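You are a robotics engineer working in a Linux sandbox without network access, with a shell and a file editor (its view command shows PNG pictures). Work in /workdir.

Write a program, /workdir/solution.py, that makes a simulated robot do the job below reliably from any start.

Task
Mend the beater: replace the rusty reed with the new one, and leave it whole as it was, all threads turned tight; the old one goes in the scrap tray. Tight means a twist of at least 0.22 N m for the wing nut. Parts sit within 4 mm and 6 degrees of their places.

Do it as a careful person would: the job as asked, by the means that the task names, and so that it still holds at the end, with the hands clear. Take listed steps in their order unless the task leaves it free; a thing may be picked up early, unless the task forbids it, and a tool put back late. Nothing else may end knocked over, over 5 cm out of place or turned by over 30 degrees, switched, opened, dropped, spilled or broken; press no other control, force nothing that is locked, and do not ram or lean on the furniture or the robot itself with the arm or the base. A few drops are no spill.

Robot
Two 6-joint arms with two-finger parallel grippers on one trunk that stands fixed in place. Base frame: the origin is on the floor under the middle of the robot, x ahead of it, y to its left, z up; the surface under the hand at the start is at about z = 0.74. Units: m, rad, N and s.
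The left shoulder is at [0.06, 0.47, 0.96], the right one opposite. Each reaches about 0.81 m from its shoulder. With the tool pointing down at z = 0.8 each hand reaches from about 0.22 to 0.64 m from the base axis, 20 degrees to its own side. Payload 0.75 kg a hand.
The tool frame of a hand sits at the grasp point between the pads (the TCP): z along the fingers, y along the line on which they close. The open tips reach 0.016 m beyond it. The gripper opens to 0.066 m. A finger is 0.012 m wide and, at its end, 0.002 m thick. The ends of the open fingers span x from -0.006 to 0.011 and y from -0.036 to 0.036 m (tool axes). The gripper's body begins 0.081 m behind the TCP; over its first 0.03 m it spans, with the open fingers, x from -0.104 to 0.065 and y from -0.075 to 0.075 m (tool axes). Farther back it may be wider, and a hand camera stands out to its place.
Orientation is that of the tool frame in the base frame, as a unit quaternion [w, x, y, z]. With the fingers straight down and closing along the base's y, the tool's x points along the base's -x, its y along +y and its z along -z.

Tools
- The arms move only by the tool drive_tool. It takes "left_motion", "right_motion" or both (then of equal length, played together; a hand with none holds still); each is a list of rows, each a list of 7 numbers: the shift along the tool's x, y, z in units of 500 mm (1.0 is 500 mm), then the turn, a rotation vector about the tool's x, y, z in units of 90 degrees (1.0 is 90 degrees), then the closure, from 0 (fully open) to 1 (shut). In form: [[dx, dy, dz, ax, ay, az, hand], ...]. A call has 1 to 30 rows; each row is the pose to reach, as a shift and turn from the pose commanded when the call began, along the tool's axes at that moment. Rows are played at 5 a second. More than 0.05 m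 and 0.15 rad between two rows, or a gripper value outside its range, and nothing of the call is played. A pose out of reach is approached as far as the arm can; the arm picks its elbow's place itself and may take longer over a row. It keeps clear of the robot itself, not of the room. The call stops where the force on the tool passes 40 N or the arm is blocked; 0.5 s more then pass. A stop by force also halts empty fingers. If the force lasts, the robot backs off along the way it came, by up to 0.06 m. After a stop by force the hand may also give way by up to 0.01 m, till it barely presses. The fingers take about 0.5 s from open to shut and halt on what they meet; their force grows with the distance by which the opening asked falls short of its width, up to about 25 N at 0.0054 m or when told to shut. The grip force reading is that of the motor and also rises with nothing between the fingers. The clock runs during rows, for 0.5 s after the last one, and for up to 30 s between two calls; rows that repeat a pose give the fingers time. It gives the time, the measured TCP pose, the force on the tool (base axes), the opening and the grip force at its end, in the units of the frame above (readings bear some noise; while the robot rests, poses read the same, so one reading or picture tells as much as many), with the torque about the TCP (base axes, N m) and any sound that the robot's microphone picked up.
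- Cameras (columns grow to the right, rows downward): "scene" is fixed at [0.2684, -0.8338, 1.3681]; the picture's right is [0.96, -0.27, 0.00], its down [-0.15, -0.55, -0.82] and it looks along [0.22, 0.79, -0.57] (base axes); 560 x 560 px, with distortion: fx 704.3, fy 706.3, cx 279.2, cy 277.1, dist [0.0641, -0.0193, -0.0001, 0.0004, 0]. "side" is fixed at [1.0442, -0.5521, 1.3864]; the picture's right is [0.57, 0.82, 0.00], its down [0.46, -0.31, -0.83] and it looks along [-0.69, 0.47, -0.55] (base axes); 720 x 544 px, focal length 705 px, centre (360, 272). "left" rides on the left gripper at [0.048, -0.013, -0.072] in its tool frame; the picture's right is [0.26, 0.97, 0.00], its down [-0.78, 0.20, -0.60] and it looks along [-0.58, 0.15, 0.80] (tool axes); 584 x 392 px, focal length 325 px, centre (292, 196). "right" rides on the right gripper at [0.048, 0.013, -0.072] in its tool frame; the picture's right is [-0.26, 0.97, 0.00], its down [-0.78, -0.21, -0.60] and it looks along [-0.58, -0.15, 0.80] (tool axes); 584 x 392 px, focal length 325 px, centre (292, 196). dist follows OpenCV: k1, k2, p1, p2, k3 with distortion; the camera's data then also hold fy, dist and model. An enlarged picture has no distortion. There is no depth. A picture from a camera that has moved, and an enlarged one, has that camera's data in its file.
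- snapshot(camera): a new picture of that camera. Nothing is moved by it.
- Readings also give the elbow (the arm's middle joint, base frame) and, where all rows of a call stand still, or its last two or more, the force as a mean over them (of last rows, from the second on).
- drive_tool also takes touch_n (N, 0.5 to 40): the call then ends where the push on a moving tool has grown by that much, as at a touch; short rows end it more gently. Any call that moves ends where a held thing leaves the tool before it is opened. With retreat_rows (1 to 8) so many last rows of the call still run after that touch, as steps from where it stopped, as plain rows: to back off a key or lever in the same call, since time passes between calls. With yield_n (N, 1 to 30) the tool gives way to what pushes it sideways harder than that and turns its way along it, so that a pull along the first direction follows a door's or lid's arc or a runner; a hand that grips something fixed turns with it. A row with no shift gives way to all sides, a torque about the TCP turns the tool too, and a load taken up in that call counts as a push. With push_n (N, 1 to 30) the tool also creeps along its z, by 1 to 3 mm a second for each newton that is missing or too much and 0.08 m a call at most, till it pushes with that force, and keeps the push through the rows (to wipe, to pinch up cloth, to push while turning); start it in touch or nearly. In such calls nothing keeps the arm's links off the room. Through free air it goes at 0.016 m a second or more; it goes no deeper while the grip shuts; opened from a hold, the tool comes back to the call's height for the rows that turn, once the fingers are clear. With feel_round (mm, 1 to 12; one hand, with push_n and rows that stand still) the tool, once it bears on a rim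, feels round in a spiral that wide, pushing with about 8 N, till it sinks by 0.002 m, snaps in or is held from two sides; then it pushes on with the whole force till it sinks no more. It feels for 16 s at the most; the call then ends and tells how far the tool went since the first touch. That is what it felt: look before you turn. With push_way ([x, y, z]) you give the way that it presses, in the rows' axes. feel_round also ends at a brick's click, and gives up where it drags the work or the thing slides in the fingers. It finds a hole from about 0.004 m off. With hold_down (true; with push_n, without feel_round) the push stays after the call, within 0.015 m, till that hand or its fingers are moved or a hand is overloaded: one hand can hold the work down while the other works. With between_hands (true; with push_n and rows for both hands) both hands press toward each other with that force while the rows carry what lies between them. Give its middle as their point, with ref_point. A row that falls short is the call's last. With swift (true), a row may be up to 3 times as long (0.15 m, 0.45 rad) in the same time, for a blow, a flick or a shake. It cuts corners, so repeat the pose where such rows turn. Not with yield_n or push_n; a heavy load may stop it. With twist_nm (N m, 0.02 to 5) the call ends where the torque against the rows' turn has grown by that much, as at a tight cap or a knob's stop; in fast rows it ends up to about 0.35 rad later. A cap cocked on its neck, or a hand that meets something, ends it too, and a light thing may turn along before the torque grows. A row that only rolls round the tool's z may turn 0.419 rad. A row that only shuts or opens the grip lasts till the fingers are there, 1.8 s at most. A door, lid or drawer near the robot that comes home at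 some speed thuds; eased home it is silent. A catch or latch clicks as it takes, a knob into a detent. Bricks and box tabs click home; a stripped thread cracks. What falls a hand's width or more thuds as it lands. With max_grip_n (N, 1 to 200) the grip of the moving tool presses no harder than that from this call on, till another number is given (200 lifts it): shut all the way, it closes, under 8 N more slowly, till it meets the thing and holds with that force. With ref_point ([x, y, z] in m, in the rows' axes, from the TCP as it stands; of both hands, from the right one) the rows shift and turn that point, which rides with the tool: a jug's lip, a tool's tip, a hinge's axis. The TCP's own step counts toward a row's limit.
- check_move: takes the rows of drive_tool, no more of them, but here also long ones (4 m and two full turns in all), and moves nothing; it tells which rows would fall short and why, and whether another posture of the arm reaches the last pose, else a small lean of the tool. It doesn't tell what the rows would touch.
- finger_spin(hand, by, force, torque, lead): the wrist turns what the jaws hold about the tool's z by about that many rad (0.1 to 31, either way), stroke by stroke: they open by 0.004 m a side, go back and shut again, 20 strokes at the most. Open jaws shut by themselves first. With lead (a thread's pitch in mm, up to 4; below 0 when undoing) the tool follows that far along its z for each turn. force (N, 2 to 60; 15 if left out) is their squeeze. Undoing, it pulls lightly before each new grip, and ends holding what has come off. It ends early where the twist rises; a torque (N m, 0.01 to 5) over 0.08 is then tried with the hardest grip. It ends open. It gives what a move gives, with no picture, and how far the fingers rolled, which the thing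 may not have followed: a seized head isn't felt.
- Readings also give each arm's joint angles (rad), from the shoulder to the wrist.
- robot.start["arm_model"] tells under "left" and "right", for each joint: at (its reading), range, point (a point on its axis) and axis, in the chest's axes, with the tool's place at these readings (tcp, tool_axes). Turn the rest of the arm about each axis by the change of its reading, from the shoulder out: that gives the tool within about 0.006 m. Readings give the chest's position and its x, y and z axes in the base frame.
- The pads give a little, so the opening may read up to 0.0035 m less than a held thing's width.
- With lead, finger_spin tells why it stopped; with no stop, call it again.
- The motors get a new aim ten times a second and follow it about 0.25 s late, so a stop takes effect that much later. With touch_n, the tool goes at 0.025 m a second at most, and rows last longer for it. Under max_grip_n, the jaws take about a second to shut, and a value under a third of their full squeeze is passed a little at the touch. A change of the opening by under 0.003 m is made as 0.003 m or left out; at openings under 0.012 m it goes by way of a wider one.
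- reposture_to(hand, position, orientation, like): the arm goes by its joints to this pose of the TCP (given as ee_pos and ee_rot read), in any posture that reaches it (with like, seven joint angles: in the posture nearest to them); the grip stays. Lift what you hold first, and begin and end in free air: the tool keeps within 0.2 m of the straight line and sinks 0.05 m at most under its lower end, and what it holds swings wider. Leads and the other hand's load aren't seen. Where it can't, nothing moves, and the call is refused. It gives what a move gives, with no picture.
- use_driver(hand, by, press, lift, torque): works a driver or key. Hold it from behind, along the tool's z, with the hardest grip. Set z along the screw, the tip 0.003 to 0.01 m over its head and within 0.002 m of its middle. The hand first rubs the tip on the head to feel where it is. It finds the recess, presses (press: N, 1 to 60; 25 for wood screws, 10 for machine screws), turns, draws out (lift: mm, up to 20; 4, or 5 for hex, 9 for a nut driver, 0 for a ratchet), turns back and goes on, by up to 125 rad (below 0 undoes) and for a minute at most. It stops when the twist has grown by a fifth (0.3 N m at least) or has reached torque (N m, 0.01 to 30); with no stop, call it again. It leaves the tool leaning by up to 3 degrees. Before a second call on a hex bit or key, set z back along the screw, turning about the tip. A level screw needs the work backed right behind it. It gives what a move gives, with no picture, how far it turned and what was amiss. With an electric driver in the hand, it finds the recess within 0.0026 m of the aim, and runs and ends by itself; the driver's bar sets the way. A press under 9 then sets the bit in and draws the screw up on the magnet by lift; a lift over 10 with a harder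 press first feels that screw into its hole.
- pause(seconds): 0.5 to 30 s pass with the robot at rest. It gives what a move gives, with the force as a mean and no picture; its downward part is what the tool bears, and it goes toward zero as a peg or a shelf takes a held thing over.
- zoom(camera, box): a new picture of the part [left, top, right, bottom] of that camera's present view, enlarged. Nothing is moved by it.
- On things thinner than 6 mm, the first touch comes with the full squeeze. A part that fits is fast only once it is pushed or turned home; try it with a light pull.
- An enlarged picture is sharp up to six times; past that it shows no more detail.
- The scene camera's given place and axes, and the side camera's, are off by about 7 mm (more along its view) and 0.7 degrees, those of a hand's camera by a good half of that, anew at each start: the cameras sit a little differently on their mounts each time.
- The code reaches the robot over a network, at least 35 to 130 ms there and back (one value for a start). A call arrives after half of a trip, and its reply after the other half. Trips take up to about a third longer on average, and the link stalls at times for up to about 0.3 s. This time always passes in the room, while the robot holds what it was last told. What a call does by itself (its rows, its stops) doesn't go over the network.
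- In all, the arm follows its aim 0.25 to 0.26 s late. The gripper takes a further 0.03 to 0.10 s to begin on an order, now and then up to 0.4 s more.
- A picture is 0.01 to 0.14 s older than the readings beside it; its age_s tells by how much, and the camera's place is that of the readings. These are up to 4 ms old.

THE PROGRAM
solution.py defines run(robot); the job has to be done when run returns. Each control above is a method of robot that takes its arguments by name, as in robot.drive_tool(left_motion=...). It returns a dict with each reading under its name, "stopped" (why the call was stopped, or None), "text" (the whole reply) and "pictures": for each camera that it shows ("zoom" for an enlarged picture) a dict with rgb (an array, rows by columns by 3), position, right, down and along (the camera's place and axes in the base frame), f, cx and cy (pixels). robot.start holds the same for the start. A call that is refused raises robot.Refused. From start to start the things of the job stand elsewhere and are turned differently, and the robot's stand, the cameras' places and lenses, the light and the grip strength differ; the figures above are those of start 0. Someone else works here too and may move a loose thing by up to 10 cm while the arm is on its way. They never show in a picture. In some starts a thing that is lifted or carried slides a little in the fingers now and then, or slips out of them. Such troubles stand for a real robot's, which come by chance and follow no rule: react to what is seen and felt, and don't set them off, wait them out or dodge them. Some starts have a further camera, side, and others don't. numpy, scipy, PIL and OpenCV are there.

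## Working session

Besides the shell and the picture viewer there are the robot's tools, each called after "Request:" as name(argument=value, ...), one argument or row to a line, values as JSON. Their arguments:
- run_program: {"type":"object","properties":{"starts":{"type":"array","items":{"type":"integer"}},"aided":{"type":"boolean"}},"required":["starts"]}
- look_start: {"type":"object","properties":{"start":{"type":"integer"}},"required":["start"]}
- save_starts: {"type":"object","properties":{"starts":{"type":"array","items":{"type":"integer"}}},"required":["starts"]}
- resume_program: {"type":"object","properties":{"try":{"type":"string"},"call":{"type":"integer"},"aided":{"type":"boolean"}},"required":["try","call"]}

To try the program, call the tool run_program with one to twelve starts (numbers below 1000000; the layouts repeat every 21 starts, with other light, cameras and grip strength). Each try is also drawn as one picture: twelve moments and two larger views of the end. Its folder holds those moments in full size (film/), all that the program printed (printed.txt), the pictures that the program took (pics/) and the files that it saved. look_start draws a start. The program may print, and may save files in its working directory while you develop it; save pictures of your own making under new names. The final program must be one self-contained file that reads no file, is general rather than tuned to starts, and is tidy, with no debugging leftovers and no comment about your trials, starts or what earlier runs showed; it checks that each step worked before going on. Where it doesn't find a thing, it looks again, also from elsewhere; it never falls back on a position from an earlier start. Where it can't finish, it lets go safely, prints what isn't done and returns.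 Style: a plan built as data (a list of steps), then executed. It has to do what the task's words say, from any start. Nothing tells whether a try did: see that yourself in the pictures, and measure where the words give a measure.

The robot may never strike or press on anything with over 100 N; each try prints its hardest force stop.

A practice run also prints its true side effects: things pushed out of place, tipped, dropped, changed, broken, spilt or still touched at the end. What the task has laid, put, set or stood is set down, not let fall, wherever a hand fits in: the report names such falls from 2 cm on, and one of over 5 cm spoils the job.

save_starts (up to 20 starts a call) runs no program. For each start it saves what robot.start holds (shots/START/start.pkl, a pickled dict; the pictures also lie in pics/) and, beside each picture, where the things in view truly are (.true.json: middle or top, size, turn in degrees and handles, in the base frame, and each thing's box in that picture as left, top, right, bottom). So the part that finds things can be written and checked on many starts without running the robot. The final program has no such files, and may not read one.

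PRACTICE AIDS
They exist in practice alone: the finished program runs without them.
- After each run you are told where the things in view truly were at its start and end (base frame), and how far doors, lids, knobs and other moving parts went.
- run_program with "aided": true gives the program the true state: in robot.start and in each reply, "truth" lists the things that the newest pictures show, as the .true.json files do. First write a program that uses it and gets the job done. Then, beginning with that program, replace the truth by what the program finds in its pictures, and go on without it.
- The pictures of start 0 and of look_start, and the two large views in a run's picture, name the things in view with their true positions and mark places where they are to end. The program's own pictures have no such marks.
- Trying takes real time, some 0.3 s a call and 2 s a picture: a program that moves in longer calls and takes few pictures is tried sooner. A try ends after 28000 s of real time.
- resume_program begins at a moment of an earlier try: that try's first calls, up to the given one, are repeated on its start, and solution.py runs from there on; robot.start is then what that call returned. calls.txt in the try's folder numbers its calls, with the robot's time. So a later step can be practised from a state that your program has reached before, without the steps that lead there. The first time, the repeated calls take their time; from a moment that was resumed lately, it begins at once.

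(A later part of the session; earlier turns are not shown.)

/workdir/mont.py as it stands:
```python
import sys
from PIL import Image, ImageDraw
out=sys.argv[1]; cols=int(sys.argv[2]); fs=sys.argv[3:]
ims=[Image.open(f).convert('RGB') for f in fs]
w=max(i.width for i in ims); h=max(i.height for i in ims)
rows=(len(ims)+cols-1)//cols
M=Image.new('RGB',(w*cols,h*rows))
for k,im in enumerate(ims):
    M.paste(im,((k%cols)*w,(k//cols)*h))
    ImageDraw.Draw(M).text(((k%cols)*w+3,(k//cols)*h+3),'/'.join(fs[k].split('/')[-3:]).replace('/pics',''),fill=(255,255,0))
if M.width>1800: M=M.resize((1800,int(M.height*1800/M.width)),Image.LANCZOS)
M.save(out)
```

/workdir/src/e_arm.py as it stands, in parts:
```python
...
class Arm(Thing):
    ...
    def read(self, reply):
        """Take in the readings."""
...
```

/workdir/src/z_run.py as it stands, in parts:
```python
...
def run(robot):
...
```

View /tmp/m.png

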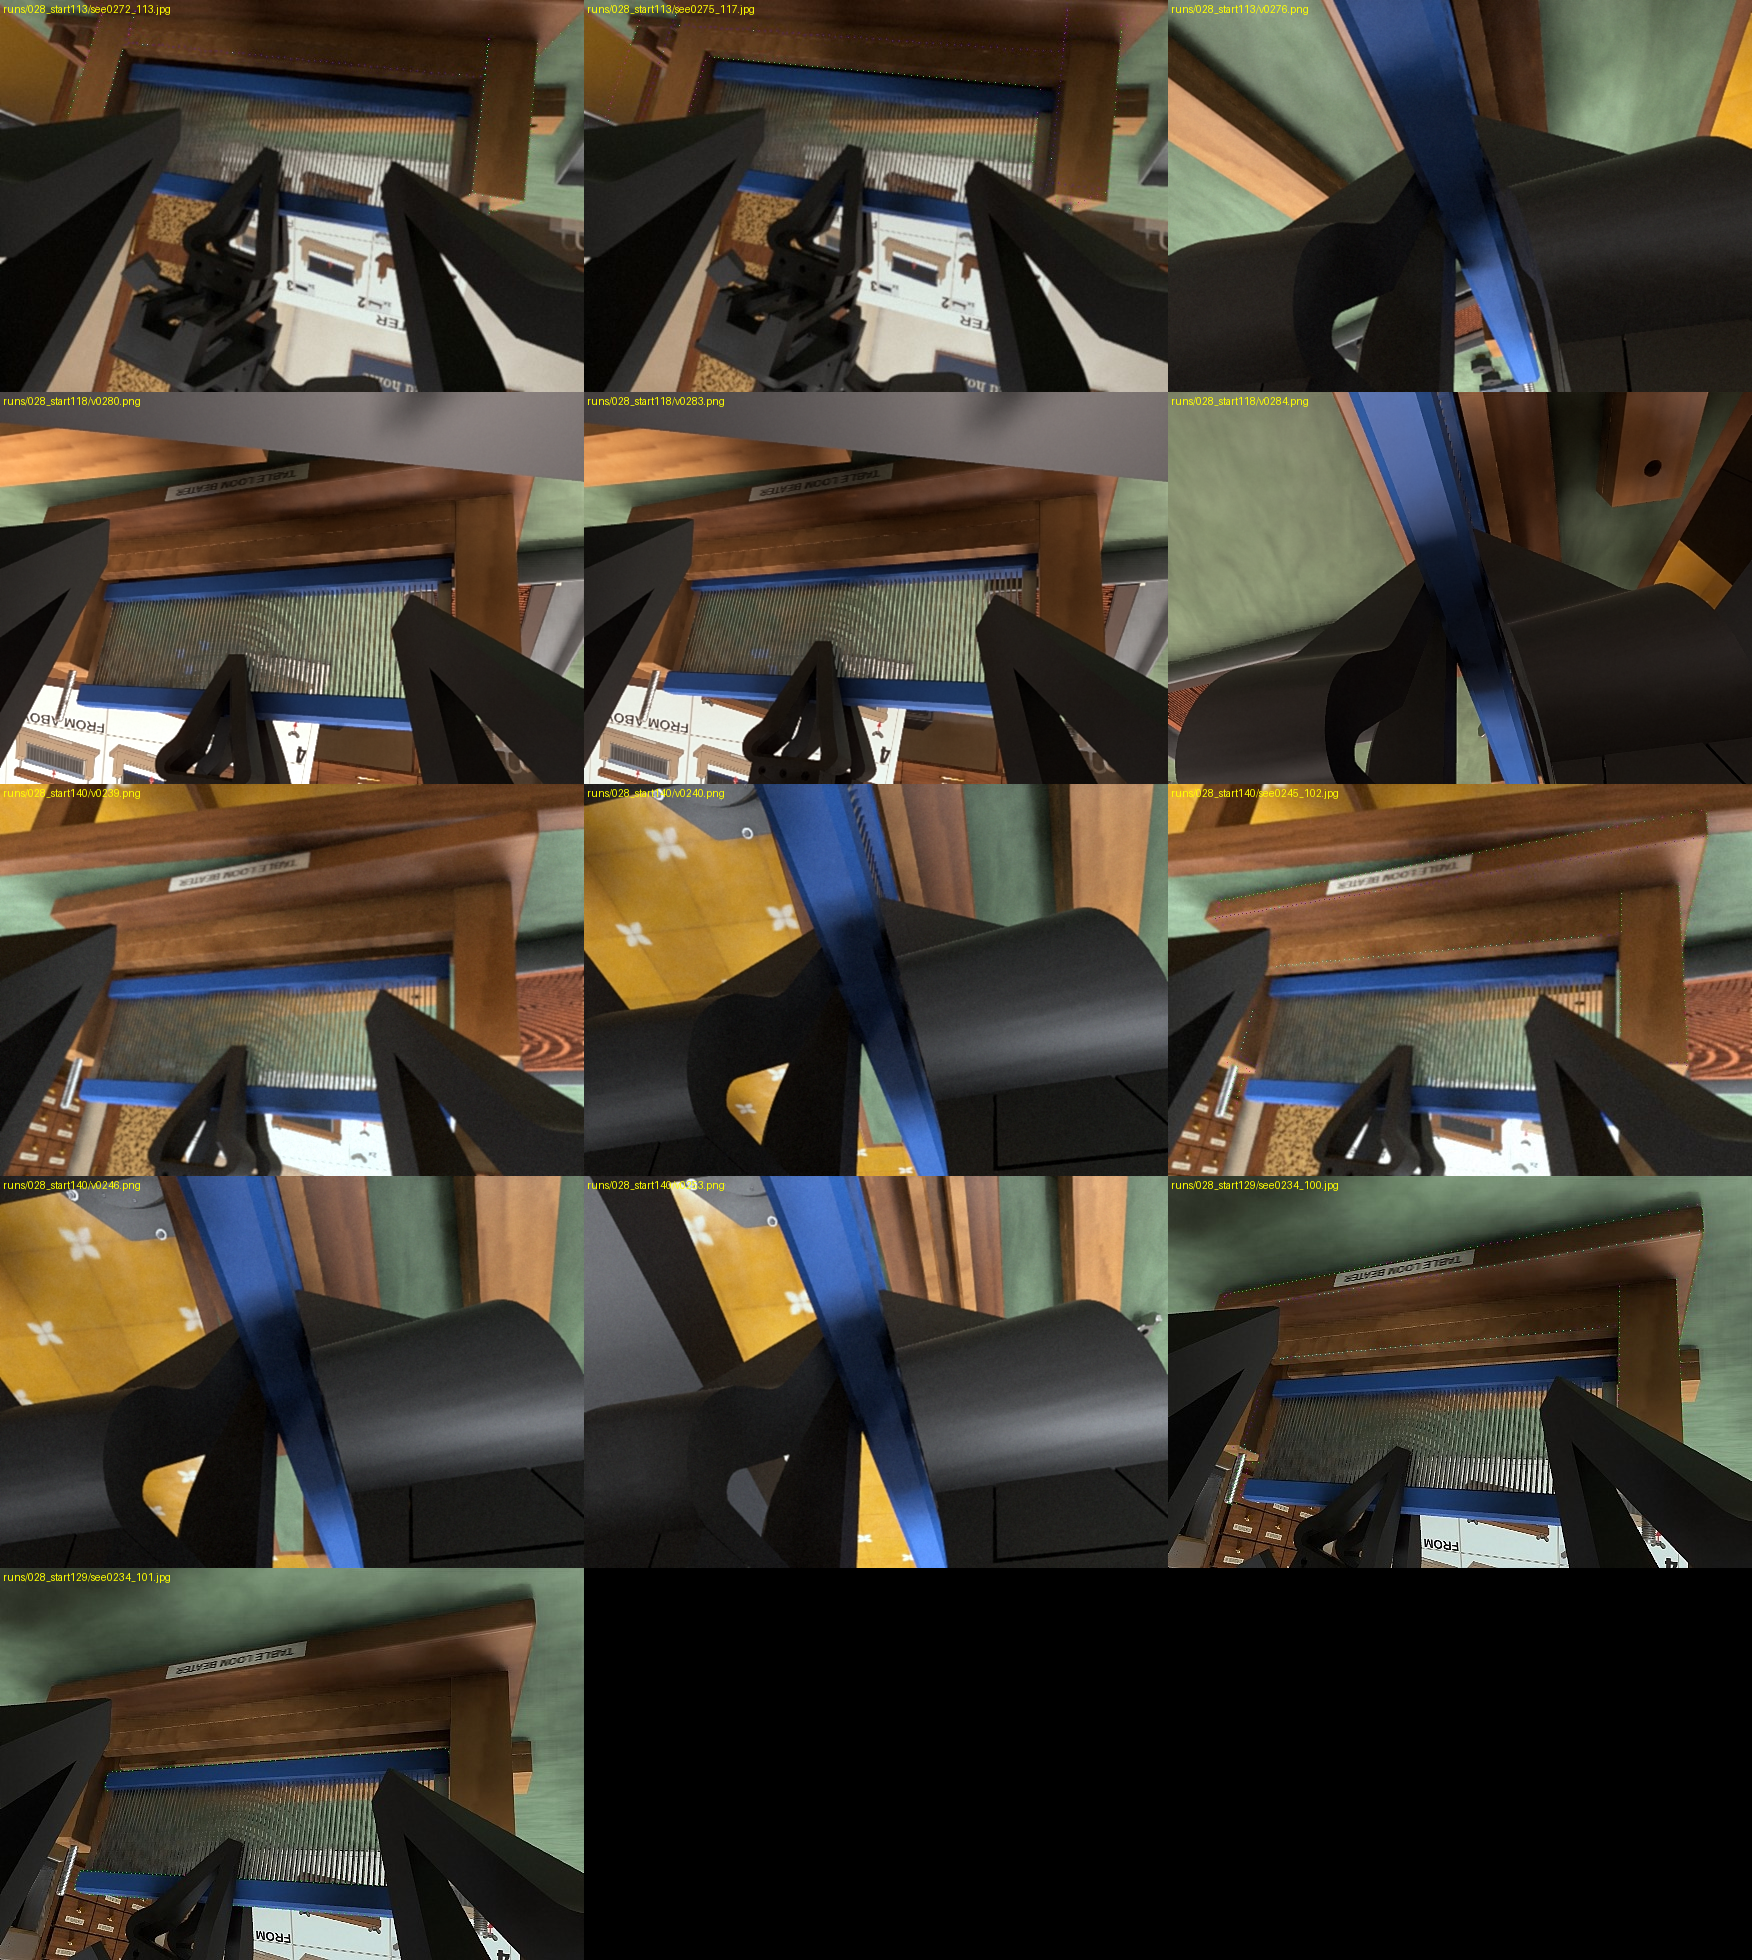

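```bash
cd /workdir; export OMP_NUM_THREADS=1 OPENBLAS_NUM_THREADS=1; python - <<'EOF'
import glob,re,pickle,os,subprocess
fs=[]
for d in sorted(glob.glob('runs/028_*')):
    t=open(d+'/trace.txt').read()
    seg=[s for s in re.split(r'\n(?=\[)',t) if s.startswith('[8]')]
    if not seg: continue
    al=[int(x) for x in re.findall(r'(\d+) align',seg[0])]
    fs.append(f'{d}/v{al[0]-1:04d}.png')
    print(d,len(al),[l[:110] for l in open(d+'/sees.txt') if l.startswith((f'see{al[0]-1:04d}',f'see{al[0]:04d}')) and 'beater' in l])
subprocess.run(['python','mont.py','/tmp/m.png','3']+fs)
EOF
```

```text
runs/028_start100 2 ['see0259_096 left  beater ok=True n=256 share=0.97 surprise=0.4 moved=[ 0.   -0.13  0.15 -0.03 -0.03  0.03] pri', 'see0260_098 right beater ok=True n=46 share=0.98 surprise=0.1 moved=[-0.06  0.02  0.02  0.01  0.01 -0.03] prio']
runs/028_start101 2 ['see0235_095 left  beater ok=True n=244 share=0.98 surprise=0.2 moved=[ 0.18  0.15 -0.03  0.   -0.    0.06] pri', 'see0236_097 right beater ok=True n=51 share=1.00 surprise=0.4 moved=[-0.15 -0.05 -0.17 -0.01  0.04 -0.04] prio']
runs/028_start104 3 ['see0247_102 left  beater ok=True n=164 share=0.89 surprise=0.3 moved=[-0.21  0.    0.03  0.01 -0.01  0.09] pri', 'see0248_104 right beater ok=True n=45 share=1.00 surprise=0.1 moved=[-0.04  0.03 -0.    0.   -0.    0.05] prio']
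runs/028_start110 3 ['see0247_099 left  beater ok=True n=226 share=0.89 surprise=0.3 moved=[-0.12 -0.    0.07  0.   -0.03  0.02] pri', 'see0248_101 right beater ok=True n=36 share=1.00 surprise=0.4 moved=[ 0.22 -0.05  0.01 -0.   -0.02 -0.02] prio']
runs/028_start113 4 ['see0242_097 right beater ok=True n=42 share=1.00 surprise=0.2 moved=[ 0.27  0.03  0.04  0.01 -0.01  0.06] prio']
runs/028_start118 5 ['see0246_095 left  beater ok=True n=291 share=0.98 surprise=1.0 moved=[-0.09 -0.05 -0.06  0.03 -0.06  0.03] pri', 'see0247_097 right beater ok=True n=51 share=1.00 surprise=1.8 moved=[ 0.62  0.02 -0.05  0.   -0.07 -0.04] prio']
runs/028_start124 2 ['see0248_094 right beater ok=True n=44 share=1.00 surprise=1.7 moved=[ 0.97  0.05  0.12  0.01 -0.05 -0.  ] prio']
runs/028_start129 5 ['see0226_092 left  beater ok=True n=196 share=0.87 surprise=0.5 moved=[-0.07  0.1  -0.    0.01 -0.05  0.01] pri', 'see0227_094 right beater ok=True n=63 share=1.00 surprise=1.6 moved=[ 0.06  0.35  0.16  0.05  0.01 -0.06] prio']
runs/028_start133 2 ['see0231_091 left  beater ok=True n=224 share=0.90 surprise=1.6 moved=[ 0.16 -0.02  0.27 -0.   -0.09  0.02] pri', 'see0232_093 right beater ok=True n=67 share=1.00 surprise=4.8 moved=[ 0.57  0.89  0.42  0.13 -0.05 -0.12] prio']
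runs/028_start135 2 ['see0238_097 left  beater ok=True n=250 share=0.92 surprise=0.3 moved=[-0.17  0.22 -0.03  0.01  0.01  0.04] pri', 'see0239_099 right beater ok=True n=40 share=1.00 surprise=0.2 moved=[-0.09 -0.01 -0.09 -0.    0.03 -0.03] prio']
runs/028_start140 5 ['see0230_091 left  beater ok=True n=202 share=0.92 surprise=1.4 moved=[-0.26 -0.26  0.1  -0.02 -0.07  0.02] pri', 'see0231_093 right beater ok=True n=38 share=1.00 surprise=1.9 moved=[ 0.54  0.06  0.01 -0.   -0.05  0.02] prio']
```

View /tmp/m.png

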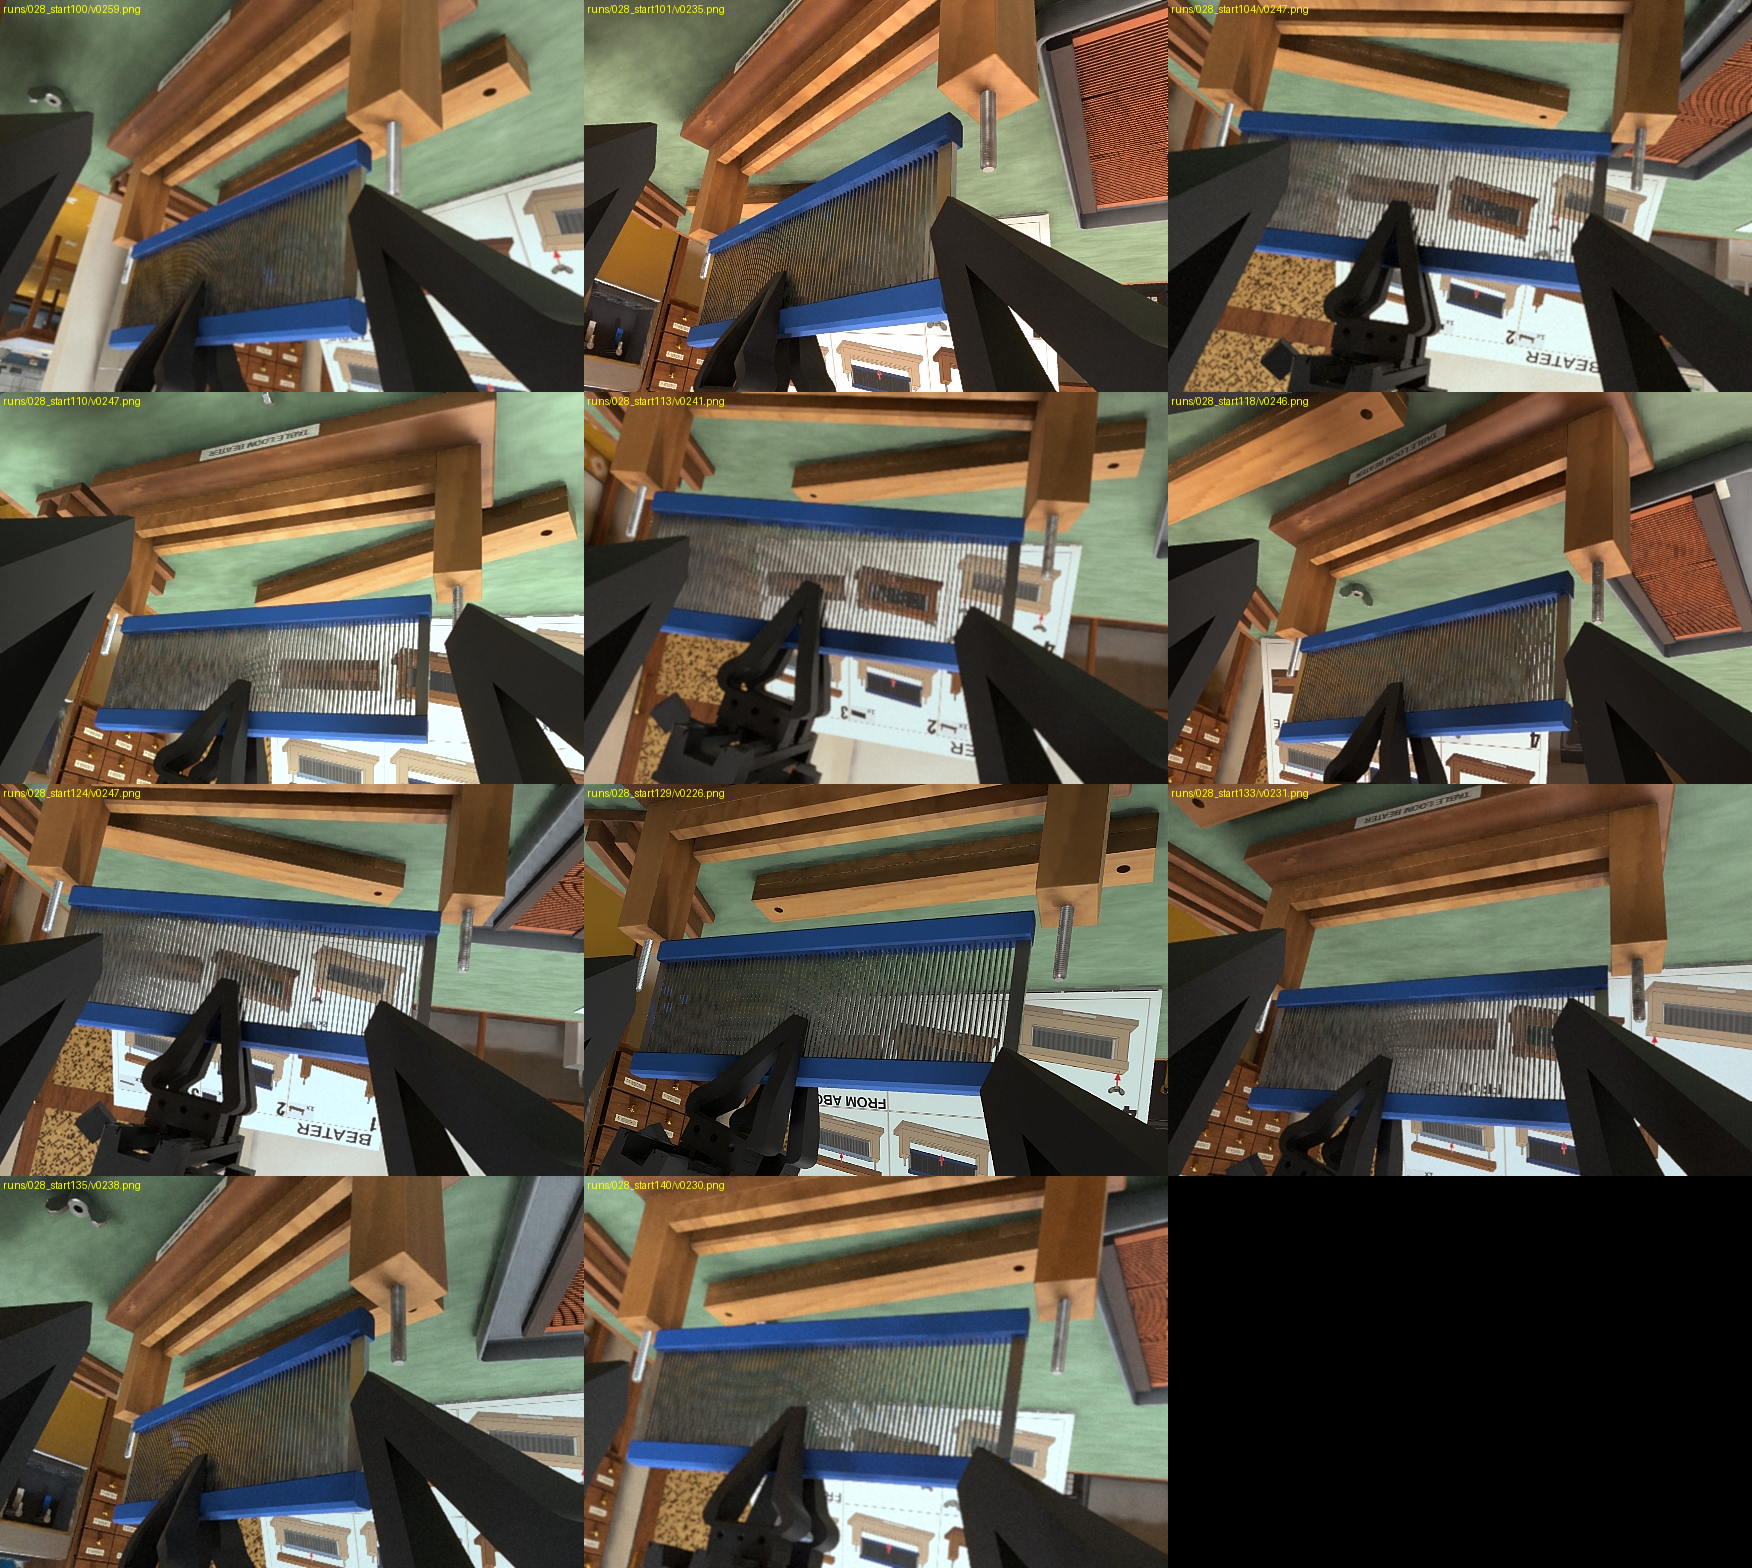

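```bash
cd /workdir; wc -l src/*; cat src/i_job.py
```

```text
    93 src/a_geom.py
   109 src/b_shapes.py
    95 src/c_belief.py
   289 src/d_vision.py
   284 src/e_arm.py
   203 src/f_bench.py
   186 src/g_moves.py
   252 src/h_plans.py
   587 src/i_job.py
    42 src/z_run.py
  2140 total


# ---------------------------------------------------------------- the job

INF = np.inf
PITCH = 0.001
SNUG, ENOUGH, TIGHT = 0.13, 0.3, 0.36       # N m as read, with up to 0.06 of the wrist's own friction
SLID = np.array([6 * MM, 0.3 * MM, 9 * MM, 0.4 * DEG, 6 * DEG, 0.5 * DEG])      # in the tool's axes
TIPPED = np.array([4 * MM, 0.7 * MM, 6 * MM, 2 * DEG, 10 * DEG, 3 * DEG])


class Job(Planner):
    """The steps. Each can be begun again after trouble, and goes on from what is then known."""

    def __init__(self, robot):
        super().__init__(robot)
        self.home, self.astray, self.origins, self.troubles = None, [], {}, 0

    # ---- looking

    def survey(self):
        for arm in self.arms:
            arm.synchronise()
        self.find(self.frame, flat(0.46, 0, TABLE_HEIGHT, 0), 0.4, self.calibrate)

    def calibrate(self, frame):
        """Learn from views of the beater how each arm and camera truly stand; gives whether it showed to both."""
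        self.keep_out = [(NEIGHBOURS, pose(frame.pose[:3, 3]))]
        for arm in self.arms:
            shown = 0
            self.rest(self.other(arm))
            for heading, slope, distance in ((-80, 35, 0.36), (-20, 40, 0.36), (-150, 25, 0.32), (90, 12, 0.32)):
                points = corners([frame, self.cap])[np.r_[:32, -8:0]]
                if self.go_to_look(arm, points, heading * DEG * arm.sign, slope * DEG, distance):
                    view = self.view(arm.camera)
                    self.see(view, arm.fingers)
                    if self.see_again(view, frame, MOVED, need=0.86):
                        self.mat.add(view)
                        shown += 1
            self.rest(arm)
            if shown < 2:
                self.keep_out = []
                return False
        view = self.view(self.scene)
        if self.see(view, self.group(frame)):
            self.mat.add(view)
        return True

    def locate(self, thing, aside):
        """Find a thing that stands beside the beater."""
        if not thing.found:
            self.find(thing, self.frame.pose @ flat(0, aside, 0, 90 * DEG), 0.3)

    def see_from_aside(self, arm, thing):
        """Have a hand look at a thing that the other's camera does not show; None if it cannot."""
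        if not self.go_to_look(arm, corners(self.group(thing)), -50 * DEG * arm.sign, 40 * DEG, 0.3):
            return None
        view = self.view(arm.camera)
        shown = self.see_again(view, thing, MOVED) if in_view(view, self.group(thing)) else None
        self.rest(arm)
        return shown

    def confirm(self, camera, thing, points=None):
        """Look at a thing that stands; it is trouble if it, or what bears it, has gone or been moved."""
        base = self.base_of(thing)
        was, view = base.pose, self.view(camera, points)
        shown = self.see_again(view, base, MOVED)
        if thing.shape is NUT and base is self.frame and in_view(view, [thing]):
            base.loosen(doubts(1))                    # a nut tells best where its stud is
            if self.see_again(view, thing, doubts(0, 1.5, 0, 30)):
                shown = True
            elif shown and points is None:
                self.miss(thing)
        elif thing not in self.group(base):
            self.see(view, [thing])
        if not shown:
            hidden = not in_view(view, self.group(base))
            shown = self.see_from_aside(self.other(camera.parent), base)
            if not (hidden if shown is None else shown):
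                self.miss(base)
        if norm(gap(was, base.pose) * (1, 1, 1, 0.1, 0.1, 0.1)) > 0.012:
            raise Trouble(f"the {base.name} has been moved")

    def miss(self, thing):
        self.astray.append(thing)
        raise Trouble(f"the {thing.name} is not where it was")

    def see_load(self, arm, view):
        """See how the load lies in the hand; the fingers' opening changes where it slides between them."""
        doubt = TIPPED if arm.load.shape is NUT else SLID
        if abs(arm.width - arm.held_width) > 0.0007:
            arm.load.loosen(0.6 * doubt, FINGER_TIP)
            arm.held_width = arm.width
        return self.see_again(view, arm.load, doubt, FINGER_TIP)

    def is_askew(self, part):
        """Whether a part is held the wrong way up; or a nut by its hub, tipped or ridden up between the fingers."""
        if part.parent not in self.arms:
            return False
        if part.shape is not NUT:
            return not is_from_top(part.parent.grasp)
        return tilt_of(DOWN @ part.value) > 8 * DEG or part.value[2, 3] < 0.012 or part.parent.grasp.width < WING_SPAN

    # ---- taking and leaving

    def reach_for(self, arm, thing, grasp):
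        """Bring the open hand round a thing, looking on the way."""
        self.rest(self.other(arm))
        self.travel(arm, arm.backed(thing.pose @ grasp.tool, 0.08))
        arm.grasp, arm.opening = grasp, grasp.opening
        self.confirm(arm.camera, thing)
        self.check(arm, arm.line(arm.backed(thing.pose @ grasp.tool, 0.024), speed=0.07))
        self.confirm(arm.camera, thing)
        self.check(arm, arm.line(thing.pose @ grasp.tool, speed=0.03))
        self.confirm(arm.camera, thing)
        self.check(arm, arm.settle(thing.pose @ grasp.tool, [FINGER_TIP], 1.3, 1.6, 1.5, 5))

    def shut_on(self, arm, thing):
        """Grip a thing and take it over."""
        width = arm.grasp.width
        arm.grip(max(width - 0.012, 0), 4)
        if not -0.007 < arm.width - width < 0.002:
            raise Trouble(f"the {arm.name} hand did not get hold of the {thing.name}")
        if thing.parent not in self.arms:
            self.origins[thing] = thing.parent, thing.value
        thing.hang_on(arm)
        thing.loosen(np.r_[0.3 * MM, 1 * MM, 0.3 * MM, 0.7 * DEG, 0.7 * DEG, 0.7 * DEG], FINGER_TIP)
        arm.load, arm.held_width = thing, arm.width

    def lift_out(self, arm, thing, grasp):
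        """Take a thing out of its seat or off the mat, and see how it lies in the hand."""
        base = self.base_of(thing)
        self.reach_for(arm, thing, grasp)
        way = [thing.pose] + self.ways_out(thing, levelled(thing.pose, 2 * STUD_SPAN))
        self.shut_on(arm, thing)
        self.raise_load(arm, way, base)

    def raise_load(self, arm, way, base):
        thing = arm.load
        self.check(arm, arm.line(*[place @ inv(way[0]) @ arm.pose for place in way[1:]], speed=0.03))
        thing.loosen(doubts(0.7, 0.7, 1.5, 1.5), FINGER_TIP)
        if thing.shape is not NUT:                    # the fingers hold a flat thing square, midway between them
            normal = max(np.r_[thing.value[:3, :3].T, -thing.value[:3, :3].T], key=lambda axis: axis[1])
            square = nudged(thing.value, np.r_[0, 0, 0, np.cross(normal, Y)])
            square[1, 3] -= at(square, thing.shape[0].corners)[:, 1].mean()
            thing.pin(square, np.array([INF, 0.8 * MM, INF, 0.8 * DEG, INF, 0.8 * DEG]))
        view = self.view(arm.camera)
        self.see_load(arm, view)
        if base is not thing:
            base.loosen(doubts(1, yaw=0.4))
            if not self.see(view, self.group(base)) and thing.shape is NUT:
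                self.confirm(arm.camera, base)

    def let_go(self, arm, parent):
        """Stop pressing and open the hand; the thing then stands level on the table or in the frame."""
        thing, arm.load = arm.load, None
        arm.drive([arm.joints - arm.offset] * 4, [arm.opening] + [arm.grasp.opening] * 3)
        del self.origins[thing]
        thing.hang_on(parent)
        thing.loosen(doubts(1.5, 10, 5, 1.5))
        height = self.seat(thing)[2, 3] if parent is self.frame else 0
        thing.pin(flat(*thing.value[:2, 3], height, yaw_of(thing.value)), doubts(INF, 0, 0, INF))

    def withdraw(self, arm):
        self.check(arm, arm.line(arm.backed(arm.pose, 0.025), arm.backed(arm.pose, 0.06), speed=0.06))

    def lay(self, arm, place):
        """Set the load down on the mat."""
        thing = arm.load

        def tool(height):
            target = raised(place, height) @ inv(thing.value)
            return raised(target, max(place[2, 3] + height + 0.001 - at(target, FINGER_TIP)[2], 0))

        self.travel(arm, tool(0.03))
        self.see_load(arm, self.view(arm.camera))
        self.check(arm, arm.line(tool(0.006), speed=0.04))
        self.check(arm, arm.line(tool(-0.0015), speed=0.015, free=False))
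        self.let_go(arm, self.table)
        self.withdraw(arm)
        self.confirm(arm.camera, thing)

    def lay_aside(self, part):
        choice = self.spot(part)
        if choice is None:
            raise Trouble(f"there is no free place for the {part.name}")
        self.lay(choice[1], choice[3])

    def hand_over(self, part):
        """Pass a part that is held the wrong way up to the other hand, which takes it from its top."""
        giver, taker = part.parent, self.other(part.parent)
        self.rest(taker)
        meeting = self.meeting(part, giver, giver.grasp._replace(tool=inv(part.value)))
        if meeting is None:
            raise Trouble(f"the hands cannot turn the {part.name} over")
        self.travel(giver, meeting[0])
        self.see_load(giver, self.view(giver.camera))
        self.reach_for(taker, part, meeting[1])
        self.shut_on(taker, part)
        giver.load = None
        giver.grip(giver.grasp.opening, 3)
        self.check(giver, giver.line(giver.pose @ pose(-0.06 * Z), speed=0.05))
        self.rest(giver)
        self.see_load(taker, self.view(taker.camera))

    def rake(self, part):
        """Draw a part out from the beater's side, where no hand has the room to grasp it."""
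        choice = self.raking(part)
        if choice is None:
            raise Trouble(f"no hand can get at the {part.name}")
        _, arm, grasp, shift = choice
        self.reach_for(arm, part, grasp)
        pressed = raised(arm.pose, -0.003)
        self.check(arm, arm.line(pressed, pose(shift) @ pressed, speed=0.02, free=False))
        self.withdraw(arm)
        self.find(part, flat(*(part.pose[:2, 3] + shift[:2]), TABLE_HEIGHT, yaw_of(part.pose)), 0.25, self.examine)

    def take(self, part, plan):
        """Get a part into a hand in such a way that a plan for it works; gives the arm and where the part goes."""
        for _ in range(8):
            choice = None if self.is_askew(part) else plan(part)
            if part.parent not in self.arms:
                makeshifts = self.handling(part).makeshifts
                choice = choice or (makeshifts and self.choose(part, self.ways_out(part, part.pose), grasps=makeshifts))
                if choice:
                    self.lift_out(choice[1], part, choice[2])
                elif part is self.cap and part.parent is self.table:
                    self.rake(part)
                else:
                    break
            elif choice:
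                return choice[1], choice[3]
            elif part is self.cap and self.is_askew(part):
                self.hand_over(part)
            elif part is self.new_reed:
                break
            else:
                self.lay_aside(part)
        raise Trouble(f"no arm can take the {part.name} where it has to go")

    # ---- the beater as a whole

    def slide(self, place):
        """Take the beater by its cap and slide it over the mat to a place; it is too heavy to be lifted."""
        choice = self.slide_choice(place, least=-0.01)
        if choice is None:
            raise Trouble("there is no free way for the beater")
        _, arm, grasp, via = choice
        self.reach_for(arm, self.frame, grasp)
        self.home = self.frame.pose if self.home is None else self.home
        self.shut_on(arm, self.frame)
        tool, offset = inv(self.frame.value), arm.offset
        for stop in (via, via, place, place, place):      # a repeated move makes up for what the drag kept back
            arm.line(raised(stop @ tool, 0.0015), speed=0.03)
        arm.offset = offset
        arm.line(raised(arm.pose, gap(arm.pose, place @ tool)[2]), free=False)
        self.let_go(arm, self.table)
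        self.frame.loosen(doubts(3, yaw=1.5))
        self.withdraw(arm)
        self.confirm(arm.camera, self.frame)
        if norm(gap(self.frame.pose, place) * (1, 1, 0, 0, 0, 0.15)) > 0.025:
            raise Trouble("the beater did not get to its place")

    def fetch_beater(self):
        self.mat.add_under(self.frame)
        place = self.work_place()
        if place is not None:
            self.slide(place)

    def return_beater(self):
        if self.home is not None:
            self.slide(self.home)

    # ---- the nuts

    @staticmethod
    def turning_grasps(nut):
        """The hand keeps the height at which it holds the free nut, wherever that is on its thread."""
        height = max(THREAD_TOP - 0.001 - nut.value[2, 3], 0)
        return [grasp._replace(tool=raised(grasp.tool, height)) for grasp in FOR_NUT.grasps]

    def reach_to_turn(self, nut, way):
        """Bring a hand round a nut on its stud so that the wrist can roll this way; gives the arm."""
        choice = self.choose(nut, self.ways_out(nut, raised(nut.pose, 0.004)))
        if choice is None:
            raise Trouble(f"no arm reaches the {nut.name}")
        arm = choice[1]
        grasp = min(self.turning_grasps(nut), key=lambda g: abs(way * arm.solve(nut.pose @ g.tool)[5] + 0.5))
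        self.reach_for(arm, nut, grasp)
        return arm

    def stroke(self, arm, nut, angle, pace=0.4, wait=3, **options):
        """Grip the nut and turn it; gives why the robot stopped, if it did."""
        start = arm.joints[5]
        stopped = arm.drive([arm.aim] * wait + arm.rolled(angle, pace), WING_SPAN - 0.009, **options)
        angle = arm.joints[5] - start
        height = max(nut.value[2, 3] - angle / (2 * np.pi) * PITCH, NUT_SEAT - 0.3 * PITCH)
        nut.value = raised(nut.value, height - nut.value[2, 3]) @ turned(-Z * angle)
        return stopped

    def half_turn(self, arm, nut, way, pace=0.4, **options):
        stopped = self.stroke(arm, nut, way * min(np.pi, 2.0 - way * arm.joints[5]), pace, **options)
        if arm.width < WING_SPAN - 0.006:
            raise Trouble(f"the fingers slipped off the {nut.name}")
        return stopped

    def wind_back(self, arm, way):
        """Open the hand and roll it back to the nut's other wings."""
        back = np.pi * (way * arm.joints[5] > np.pi - 2.8)
        self.check(arm, arm.drive([arm.aim] * 2 + arm.rolled(-way * back), NUT_OPENING))

    def recentre(self, arm, nut):
        """Look at the nut between the open fingers and set the hand on it again."""
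        self.frame.loosen(doubts(0.7, yaw=0.3))
        nut.loosen(doubts(0, 0.1, 0, 4))
        self.confirm(arm.camera, nut)
        tool = min((nut.pose @ grasp.tool for grasp in self.turning_grasps(nut)), key=lambda t: norm(gap(arm.pose, t)))
        self.check(arm, arm.settle(tool, [FINGER_TIP], 1.2, 1.5, 2, 4))

    def unscrew(self, side):
        nut = self.nuts[side]
        if nut.parent is self.frame:
            arm = self.reach_to_turn(nut, -1)
            for count in itertools.count(1):
                self.check(arm, self.half_turn(arm, nut, -1))
                if nut.value[2, 3] > THREAD_TOP + 0.7 * PITCH:
                    break
                self.wind_back(arm, -1)
                if count % 3 == 1:
                    self.recentre(arm, nut)
            way = self.ways_out(nut, nut.pose)
            self.shut_on(arm, nut)
            self.raise_load(arm, way, self.frame)
        if nut.parent in self.arms:
            self.lay_aside(nut)

    # ---- the cap and the reeds

    def remove_cap(self):
        if self.cap.parent is not self.table or not self.seat_for(self.cap):
            self.lay(*self.take(self.cap, self.spot))
        self.old_reed.loosen(doubts(0.7, 0, 0.7, 0.2))

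    def scrap_reed(self):
        reed = self.old_reed
        for _ in range(2):
            choice = self.scrap_place()
            if choice is None:
                raise Trouble("no arm can take the rusty reed to the tray")
            _, arm, grasp, place, path = choice
            if reed.parent is not arm:
                self.lift_out(arm, reed, grasp)
        self.travel(arm, raised(place, 0.04) @ inv(reed.value))
        was = self.tray.pose
        self.confirm(arm.camera, self.tray)
        onto = self.tray.pose @ inv(was)
        self.check(arm, arm.line(raised(onto @ place, 0.008) @ inv(reed.value), speed=0.04))
        self.check(arm, arm.line(onto @ place @ inv(reed.value), speed=0.015, free=False))
        path = [onto @ stop @ inv(reed.value) for stop in path]
        arm.drive([arm.aim] * 6, np.linspace(0.018, FULL_OPENING, 6))
        arm.load = None
        reed.hang_on(self.tray)
        reed.found = False
        self.check(arm, arm.line(*path, speed=0.03, free=False))
        self.withdraw(arm)

    # ---- fitting

    def post_watcher(self, arm, seat, points):
        """The cameras that watch the load go to its seat: one from the side and, with the last word, its own hand's."""
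        other, room = self.other(arm), arm.body(arm.solve(self.frame.pose @ seat @ inv(arm.load.value)))
        heading = yaw_of(self.frame.pose) - (35, 15, 50)[self.troubles % 3] * DEG * other.sign
        posted = self.go_to_look(other, points, heading, 60 * DEG, 0.24, room, 30)
        other.loosen(np.r_[np.zeros(6), 3 * SLACK, np.zeros(6)])
        return [other.camera if posted else self.scene, arm.camera]

    def window(self, camera, arm, thing, points):
        """What a watching camera is to enlarge."""
        if camera is arm.camera:
            return None
        return np.r_[points, corners([thing, self.frame] if thing is self.new_reed else [thing])]

    def watch(self, arm, cameras, points):
        """See how the load lies to the frame; either may have been nudged."""
        thing = arm.load
        self.frame.loosen(doubts(0.5, yaw=0.2))
        thing.loosen(doubts(0.2, 0.3, 0.3, 0.3), FINGER_TIP)
        frame_shown = load_shown = False
        for camera in cameras:
            view = self.view(camera, self.window(camera, arm, thing, points))
            shown = self.see_again(view, self.frame, NUDGED, need=0.78)
            frame_shown |= shown
            load_shown |= (shown or camera is arm.camera) and self.see_load(arm, view)
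        if not frame_shown:
            self.astray.append(self.frame)
        if not (frame_shown and load_shown):
            raise Trouble(f"the {(thing if frame_shown else self.frame).name} does not show")
        if self.is_askew(thing):
            raise Trouble(f"the {thing.name} sits askew in the fingers")

    def misfit(self, thing, goal, keys):
        """By how much a thing's key points miss their places at a goal on the frame."""
        return at(inv(self.frame.pose) @ thing.pose, keys) - at(goal, keys)

    def round_keys(self, place, keys):
        """Points a little above and below the key points of a part at a place on the frame."""
        return at(self.frame.pose @ place, np.concatenate([keys + Z * 0.025, keys - Z * 0.04]))

    def align(self, arm, goal, keys, cameras, across, free):
        """Look and correct until the load's key points are within so many mm of a goal on the frame."""
        thing, points = arm.load, self.round_keys(goal, keys)
        for attempt in range(4):
            self.watch(arm, cameras, points)
            miss = self.misfit(thing, goal, keys) / MM
            if np.hypot(*miss.T[:2]).max() < across * (1.4 + 0.15 * attempt) and np.abs(miss[:, 2]).max() < 2:
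                if attempt or not free:
                    break
            target, held = self.frame.pose @ goal @ inv(thing.value), at(thing.value, keys)
            if free:
                self.check(arm, arm.approach(target, held, 1.3 * across, 1.6))
            elif np.abs(miss).max() < 8:
                self.check(arm, arm.settle(target, held, across, 2.0, 1.5, 4))
            else:
                raise Trouble(f"the {thing.name} has caught on the frame")

    def enter(self, arm, seat, keys, cameras, entry, across, free):
        """Bring the load through an opening that begins so high above its seat and leaves so many mm to spare."""
        thing = arm.load

        def tool(goal):
            return self.frame.pose @ goal @ inv(thing.value)

        for attempt in range(7):
            mouth = pose(turn(Z * 2.4 * attempt) @ X * 0.35 * MM * np.sqrt(max(attempt - 1, 0))) @ raised(seat, entry)
            self.check(arm, arm.line(tool(raised(mouth, 0.005)), speed=0.025))
            self.align(arm, raised(mouth, 0.003), keys, cameras, across, free)
            if free:
                self.check(arm, arm.approach(tool(mouth), at(thing.value, keys), across, 1.1, 6))
            depth = self.misfit(thing, mouth, keys)[:, 2].mean() + min(entry + 0.001, 0.007)
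            self.check(arm, arm.line(raised(arm.pose, -depth), speed=0.012, free=False))
            self.watch(arm, cameras, self.round_keys(mouth, keys))
            if self.misfit(thing, mouth, keys)[:, 2].max() < -0.003:
                return
        raise Trouble(f"the {thing.name} does not go in")

    def fit(self, arm, seat, keys, entries):
        """Put the load into its seat through each of its entries, let go, and see that it sits there."""
        thing = arm.load
        self.travel(arm, self.ways_out(thing, self.frame.pose @ seat)[-1] @ inv(thing.value))
        for number, (entry, across) in enumerate(entries):
            points = self.round_keys(raised(seat, entry), keys)
            cameras = self.post_watcher(arm, seat, points)
            if number == 0:
                thing.loosen(0.4 * SLID, FINGER_TIP)
                self.watch(arm, cameras, points)
                way = self.ways_out(thing, self.frame.pose @ seat)[1:]
                self.check(arm, arm.line(*[place @ inv(thing.value) for place in reversed(way)], speed=0.04))
            self.enter(arm, seat, keys, cameras, entry, across, number == 0)
        self.check(arm, arm.line(self.frame.pose @ raised(seat, -0.001) @ inv(thing.value), speed=0.02, free=False))
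        self.let_go(arm, self.frame)
        self.withdraw(arm)
        thing.loosen(doubts(0.5, 3, 1.5, 0.3))
        for camera in cameras:
            self.confirm(camera, thing, self.window(camera, arm, thing, self.round_keys(seat, keys)))
        if not self.is_seated(thing):
            raise Trouble(f"the {thing.name} does not sit in its place")

    def is_seated(self, part):
        """Whether a part is in its place on the frame; a nut, anywhere on its thread."""
        if part.parent is not self.frame:
            return False
        if part.shape is NUT:
            step = gap(self.seat(part), part.value)
            return norm(step[:2]) < 0.003 and step[2] < 0.003
        ends = at(part.value, (0.114 * Y, -0.114 * Y)) - self.seat(part)[:3, 3]
        return np.all(np.abs(ends[:, 0]) < 0.008) and np.all(np.abs(ends[:, 2]) < 0.003)

    def fit_reed(self):
        if not self.is_seated(self.new_reed):
            keys = np.array([0.114 * Y, -0.114 * Y])
            self.fit(*self.take(self.new_reed, self.seat_for), keys, [(0.081, 0.9), (0.0125, 1.6)])

    def fit_cap(self):
        if not self.is_seated(self.cap):
            self.fit(*self.take(self.cap, self.seat_for), np.array([STUD_SPAN * Y, -STUD_SPAN * Y]), [(0.036, 0.8)])

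    def screw_on(self, side):
        nut = self.nuts[side]
        if not self.is_seated(nut):
            self.cap.loosen(doubts(0.8, 0.2, 0.1, 0.2))
            self.fit(*self.take(nut, self.seat_for), np.zeros((1, 3)), [(STUD_TOP - THREAD_TOP, 0.5)])
            nut.pin(flat(*self.seat(nut)[:3, 3], yaw_of(nut.value)), doubts(0.1, 0.1, 0.2, INF))
        arm = self.reach_to_turn(nut, 1)
        for count in range(1, 20):
            near = nut.value[2, 3] < NUT_SEAT + 1.2 * PITCH
            stopped = self.half_turn(arm, nut, 1, 0.125 if near else 0.4, twist_nm=SNUG if near else 1.5 * SNUG)
            if (stopped or arm.twist > SNUG) and self.tighten(arm, nut):
                break
            self.wind_back(arm, 1)
            if count % 3 == 1 or stopped:
                self.recentre(arm, nut)
        else:
            raise Trouble(f"the {nut.name} does not get tight")
        self.stroke(arm, nut, -0.04, wait=0)
        arm.grip(NUT_OPENING, 3)
        self.withdraw(arm)
        nut.loosen(doubts(0, 2, 0, 8))
        self.confirm(arm.camera, nut)
        if nut.value[2, 3] > NUT_SEAT + 0.0025:
            raise Trouble(f"the {nut.name} is not down on the cap")

    def tighten(self, arm, nut):
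        """Turn the nut on in small steps, reading the twist after each; gives whether it got tight."""
        twists = [0.0]
        while min(twists[-2:]) < ENOUGH or twists[-1] < TIGHT:
            if arm.joints[5] > 2.8 or (len(twists) > 4 and max(twists) < SNUG):
                return False
            if self.stroke(arm, nut, 0.06, 0.03, wait=0) or arm.width < WING_SPAN - 0.006:
                if max(twists) < ENOUGH:
                    raise Trouble(f"the fingers slipped off the {nut.name}")
                break
            twists.append(arm.twist)
        return True

    # ---- trouble

    def back_off(self, arm):
        """Take a hand up and away from whatever it was at; a load that it has lost is to be looked for."""
        thing = arm.load
        if thing is self.frame:
            self.let_go(arm, self.table)
            self.astray.append(thing)
        elif thing and arm.width < arm.held_width - 0.004:
            arm.load = None
            thing.hang_on(self.table)
            self.mark_found(thing, False)
            self.astray.append(thing)
        if not arm.load:
            if arm.opening < arm.width + 0.001:
                arm.grip(min(max(arm.width + 0.025, 0.04), 0.056), 3)
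            if arm.pose[2, 3] < TABLE_HEIGHT + 0.2:
                self.withdraw(arm)
            return
        seat = self.frame.pose @ self.seat(thing)
        low = seat if norm(gap(thing.pose, seat)[:2]) < 0.02 else flat(*thing.pose[:2, 3], TABLE_HEIGHT + 0.01, 0)
        rise = self.ways_out(thing, low)[1][2, 3] - thing.pose[2, 3]
        if rise > 0:
            self.check(arm, arm.line(raised(arm.pose, rise), speed=0.03))

    def seek(self, thing):
        """Find what has gone astray: in the seat that it came from or was going to, or else on the table."""
        near, value = flat(*thing.pose[:2, 3], TABLE_HEIGHT, yaw_of(thing.pose)), inv(self.frame.pose) @ thing.pose
        seats = [self.origins.get(thing, (thing.parent, thing.value))]
        if thing in self.origins and seats[0][0] is not self.frame:       # it has slipped on its way to the frame
            seats += [(self.frame, self.seat(thing))] * (norm(gap(value, self.seat(thing))[:2]) < 0.06)
        for parent, value in seats:
            if parent is not self.table:
                thing.place(value, doubts(), parent)
                if self.examine(thing):
                    return
        if thing is self.cap:
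            self.find(thing, near, 0.25, self.examine)
        else:
            self.find(thing, near)

    def recover(self):
        """Get the hands clear, and find what is not where it was."""
        self.troubles += 1
        for arm in self.arms:
            self.back_off(arm)
        while self.astray:
            thing = self.astray[0]
            if thing.parent not in self.arms:
                self.seek(thing)
            self.astray = [other for other in self.astray if other is not thing]

    def put_down(self, arm):
        """Leave the work: what the hand holds is laid aside or, where that cannot be, lowered till it bears."""
        with contextlib.suppress(Trouble):
            self.back_off(arm)
            if arm.load:
                self.lay_aside(arm.load)
        if arm.load:
            arm.line(raised(arm.pose, self.table.pose[2, 3] - corners([arm.load])[:, 2].min()), free=False, touch_n=12)
            self.let_go(arm, self.table)
            self.withdraw(arm)
        self.rest(arm)
```

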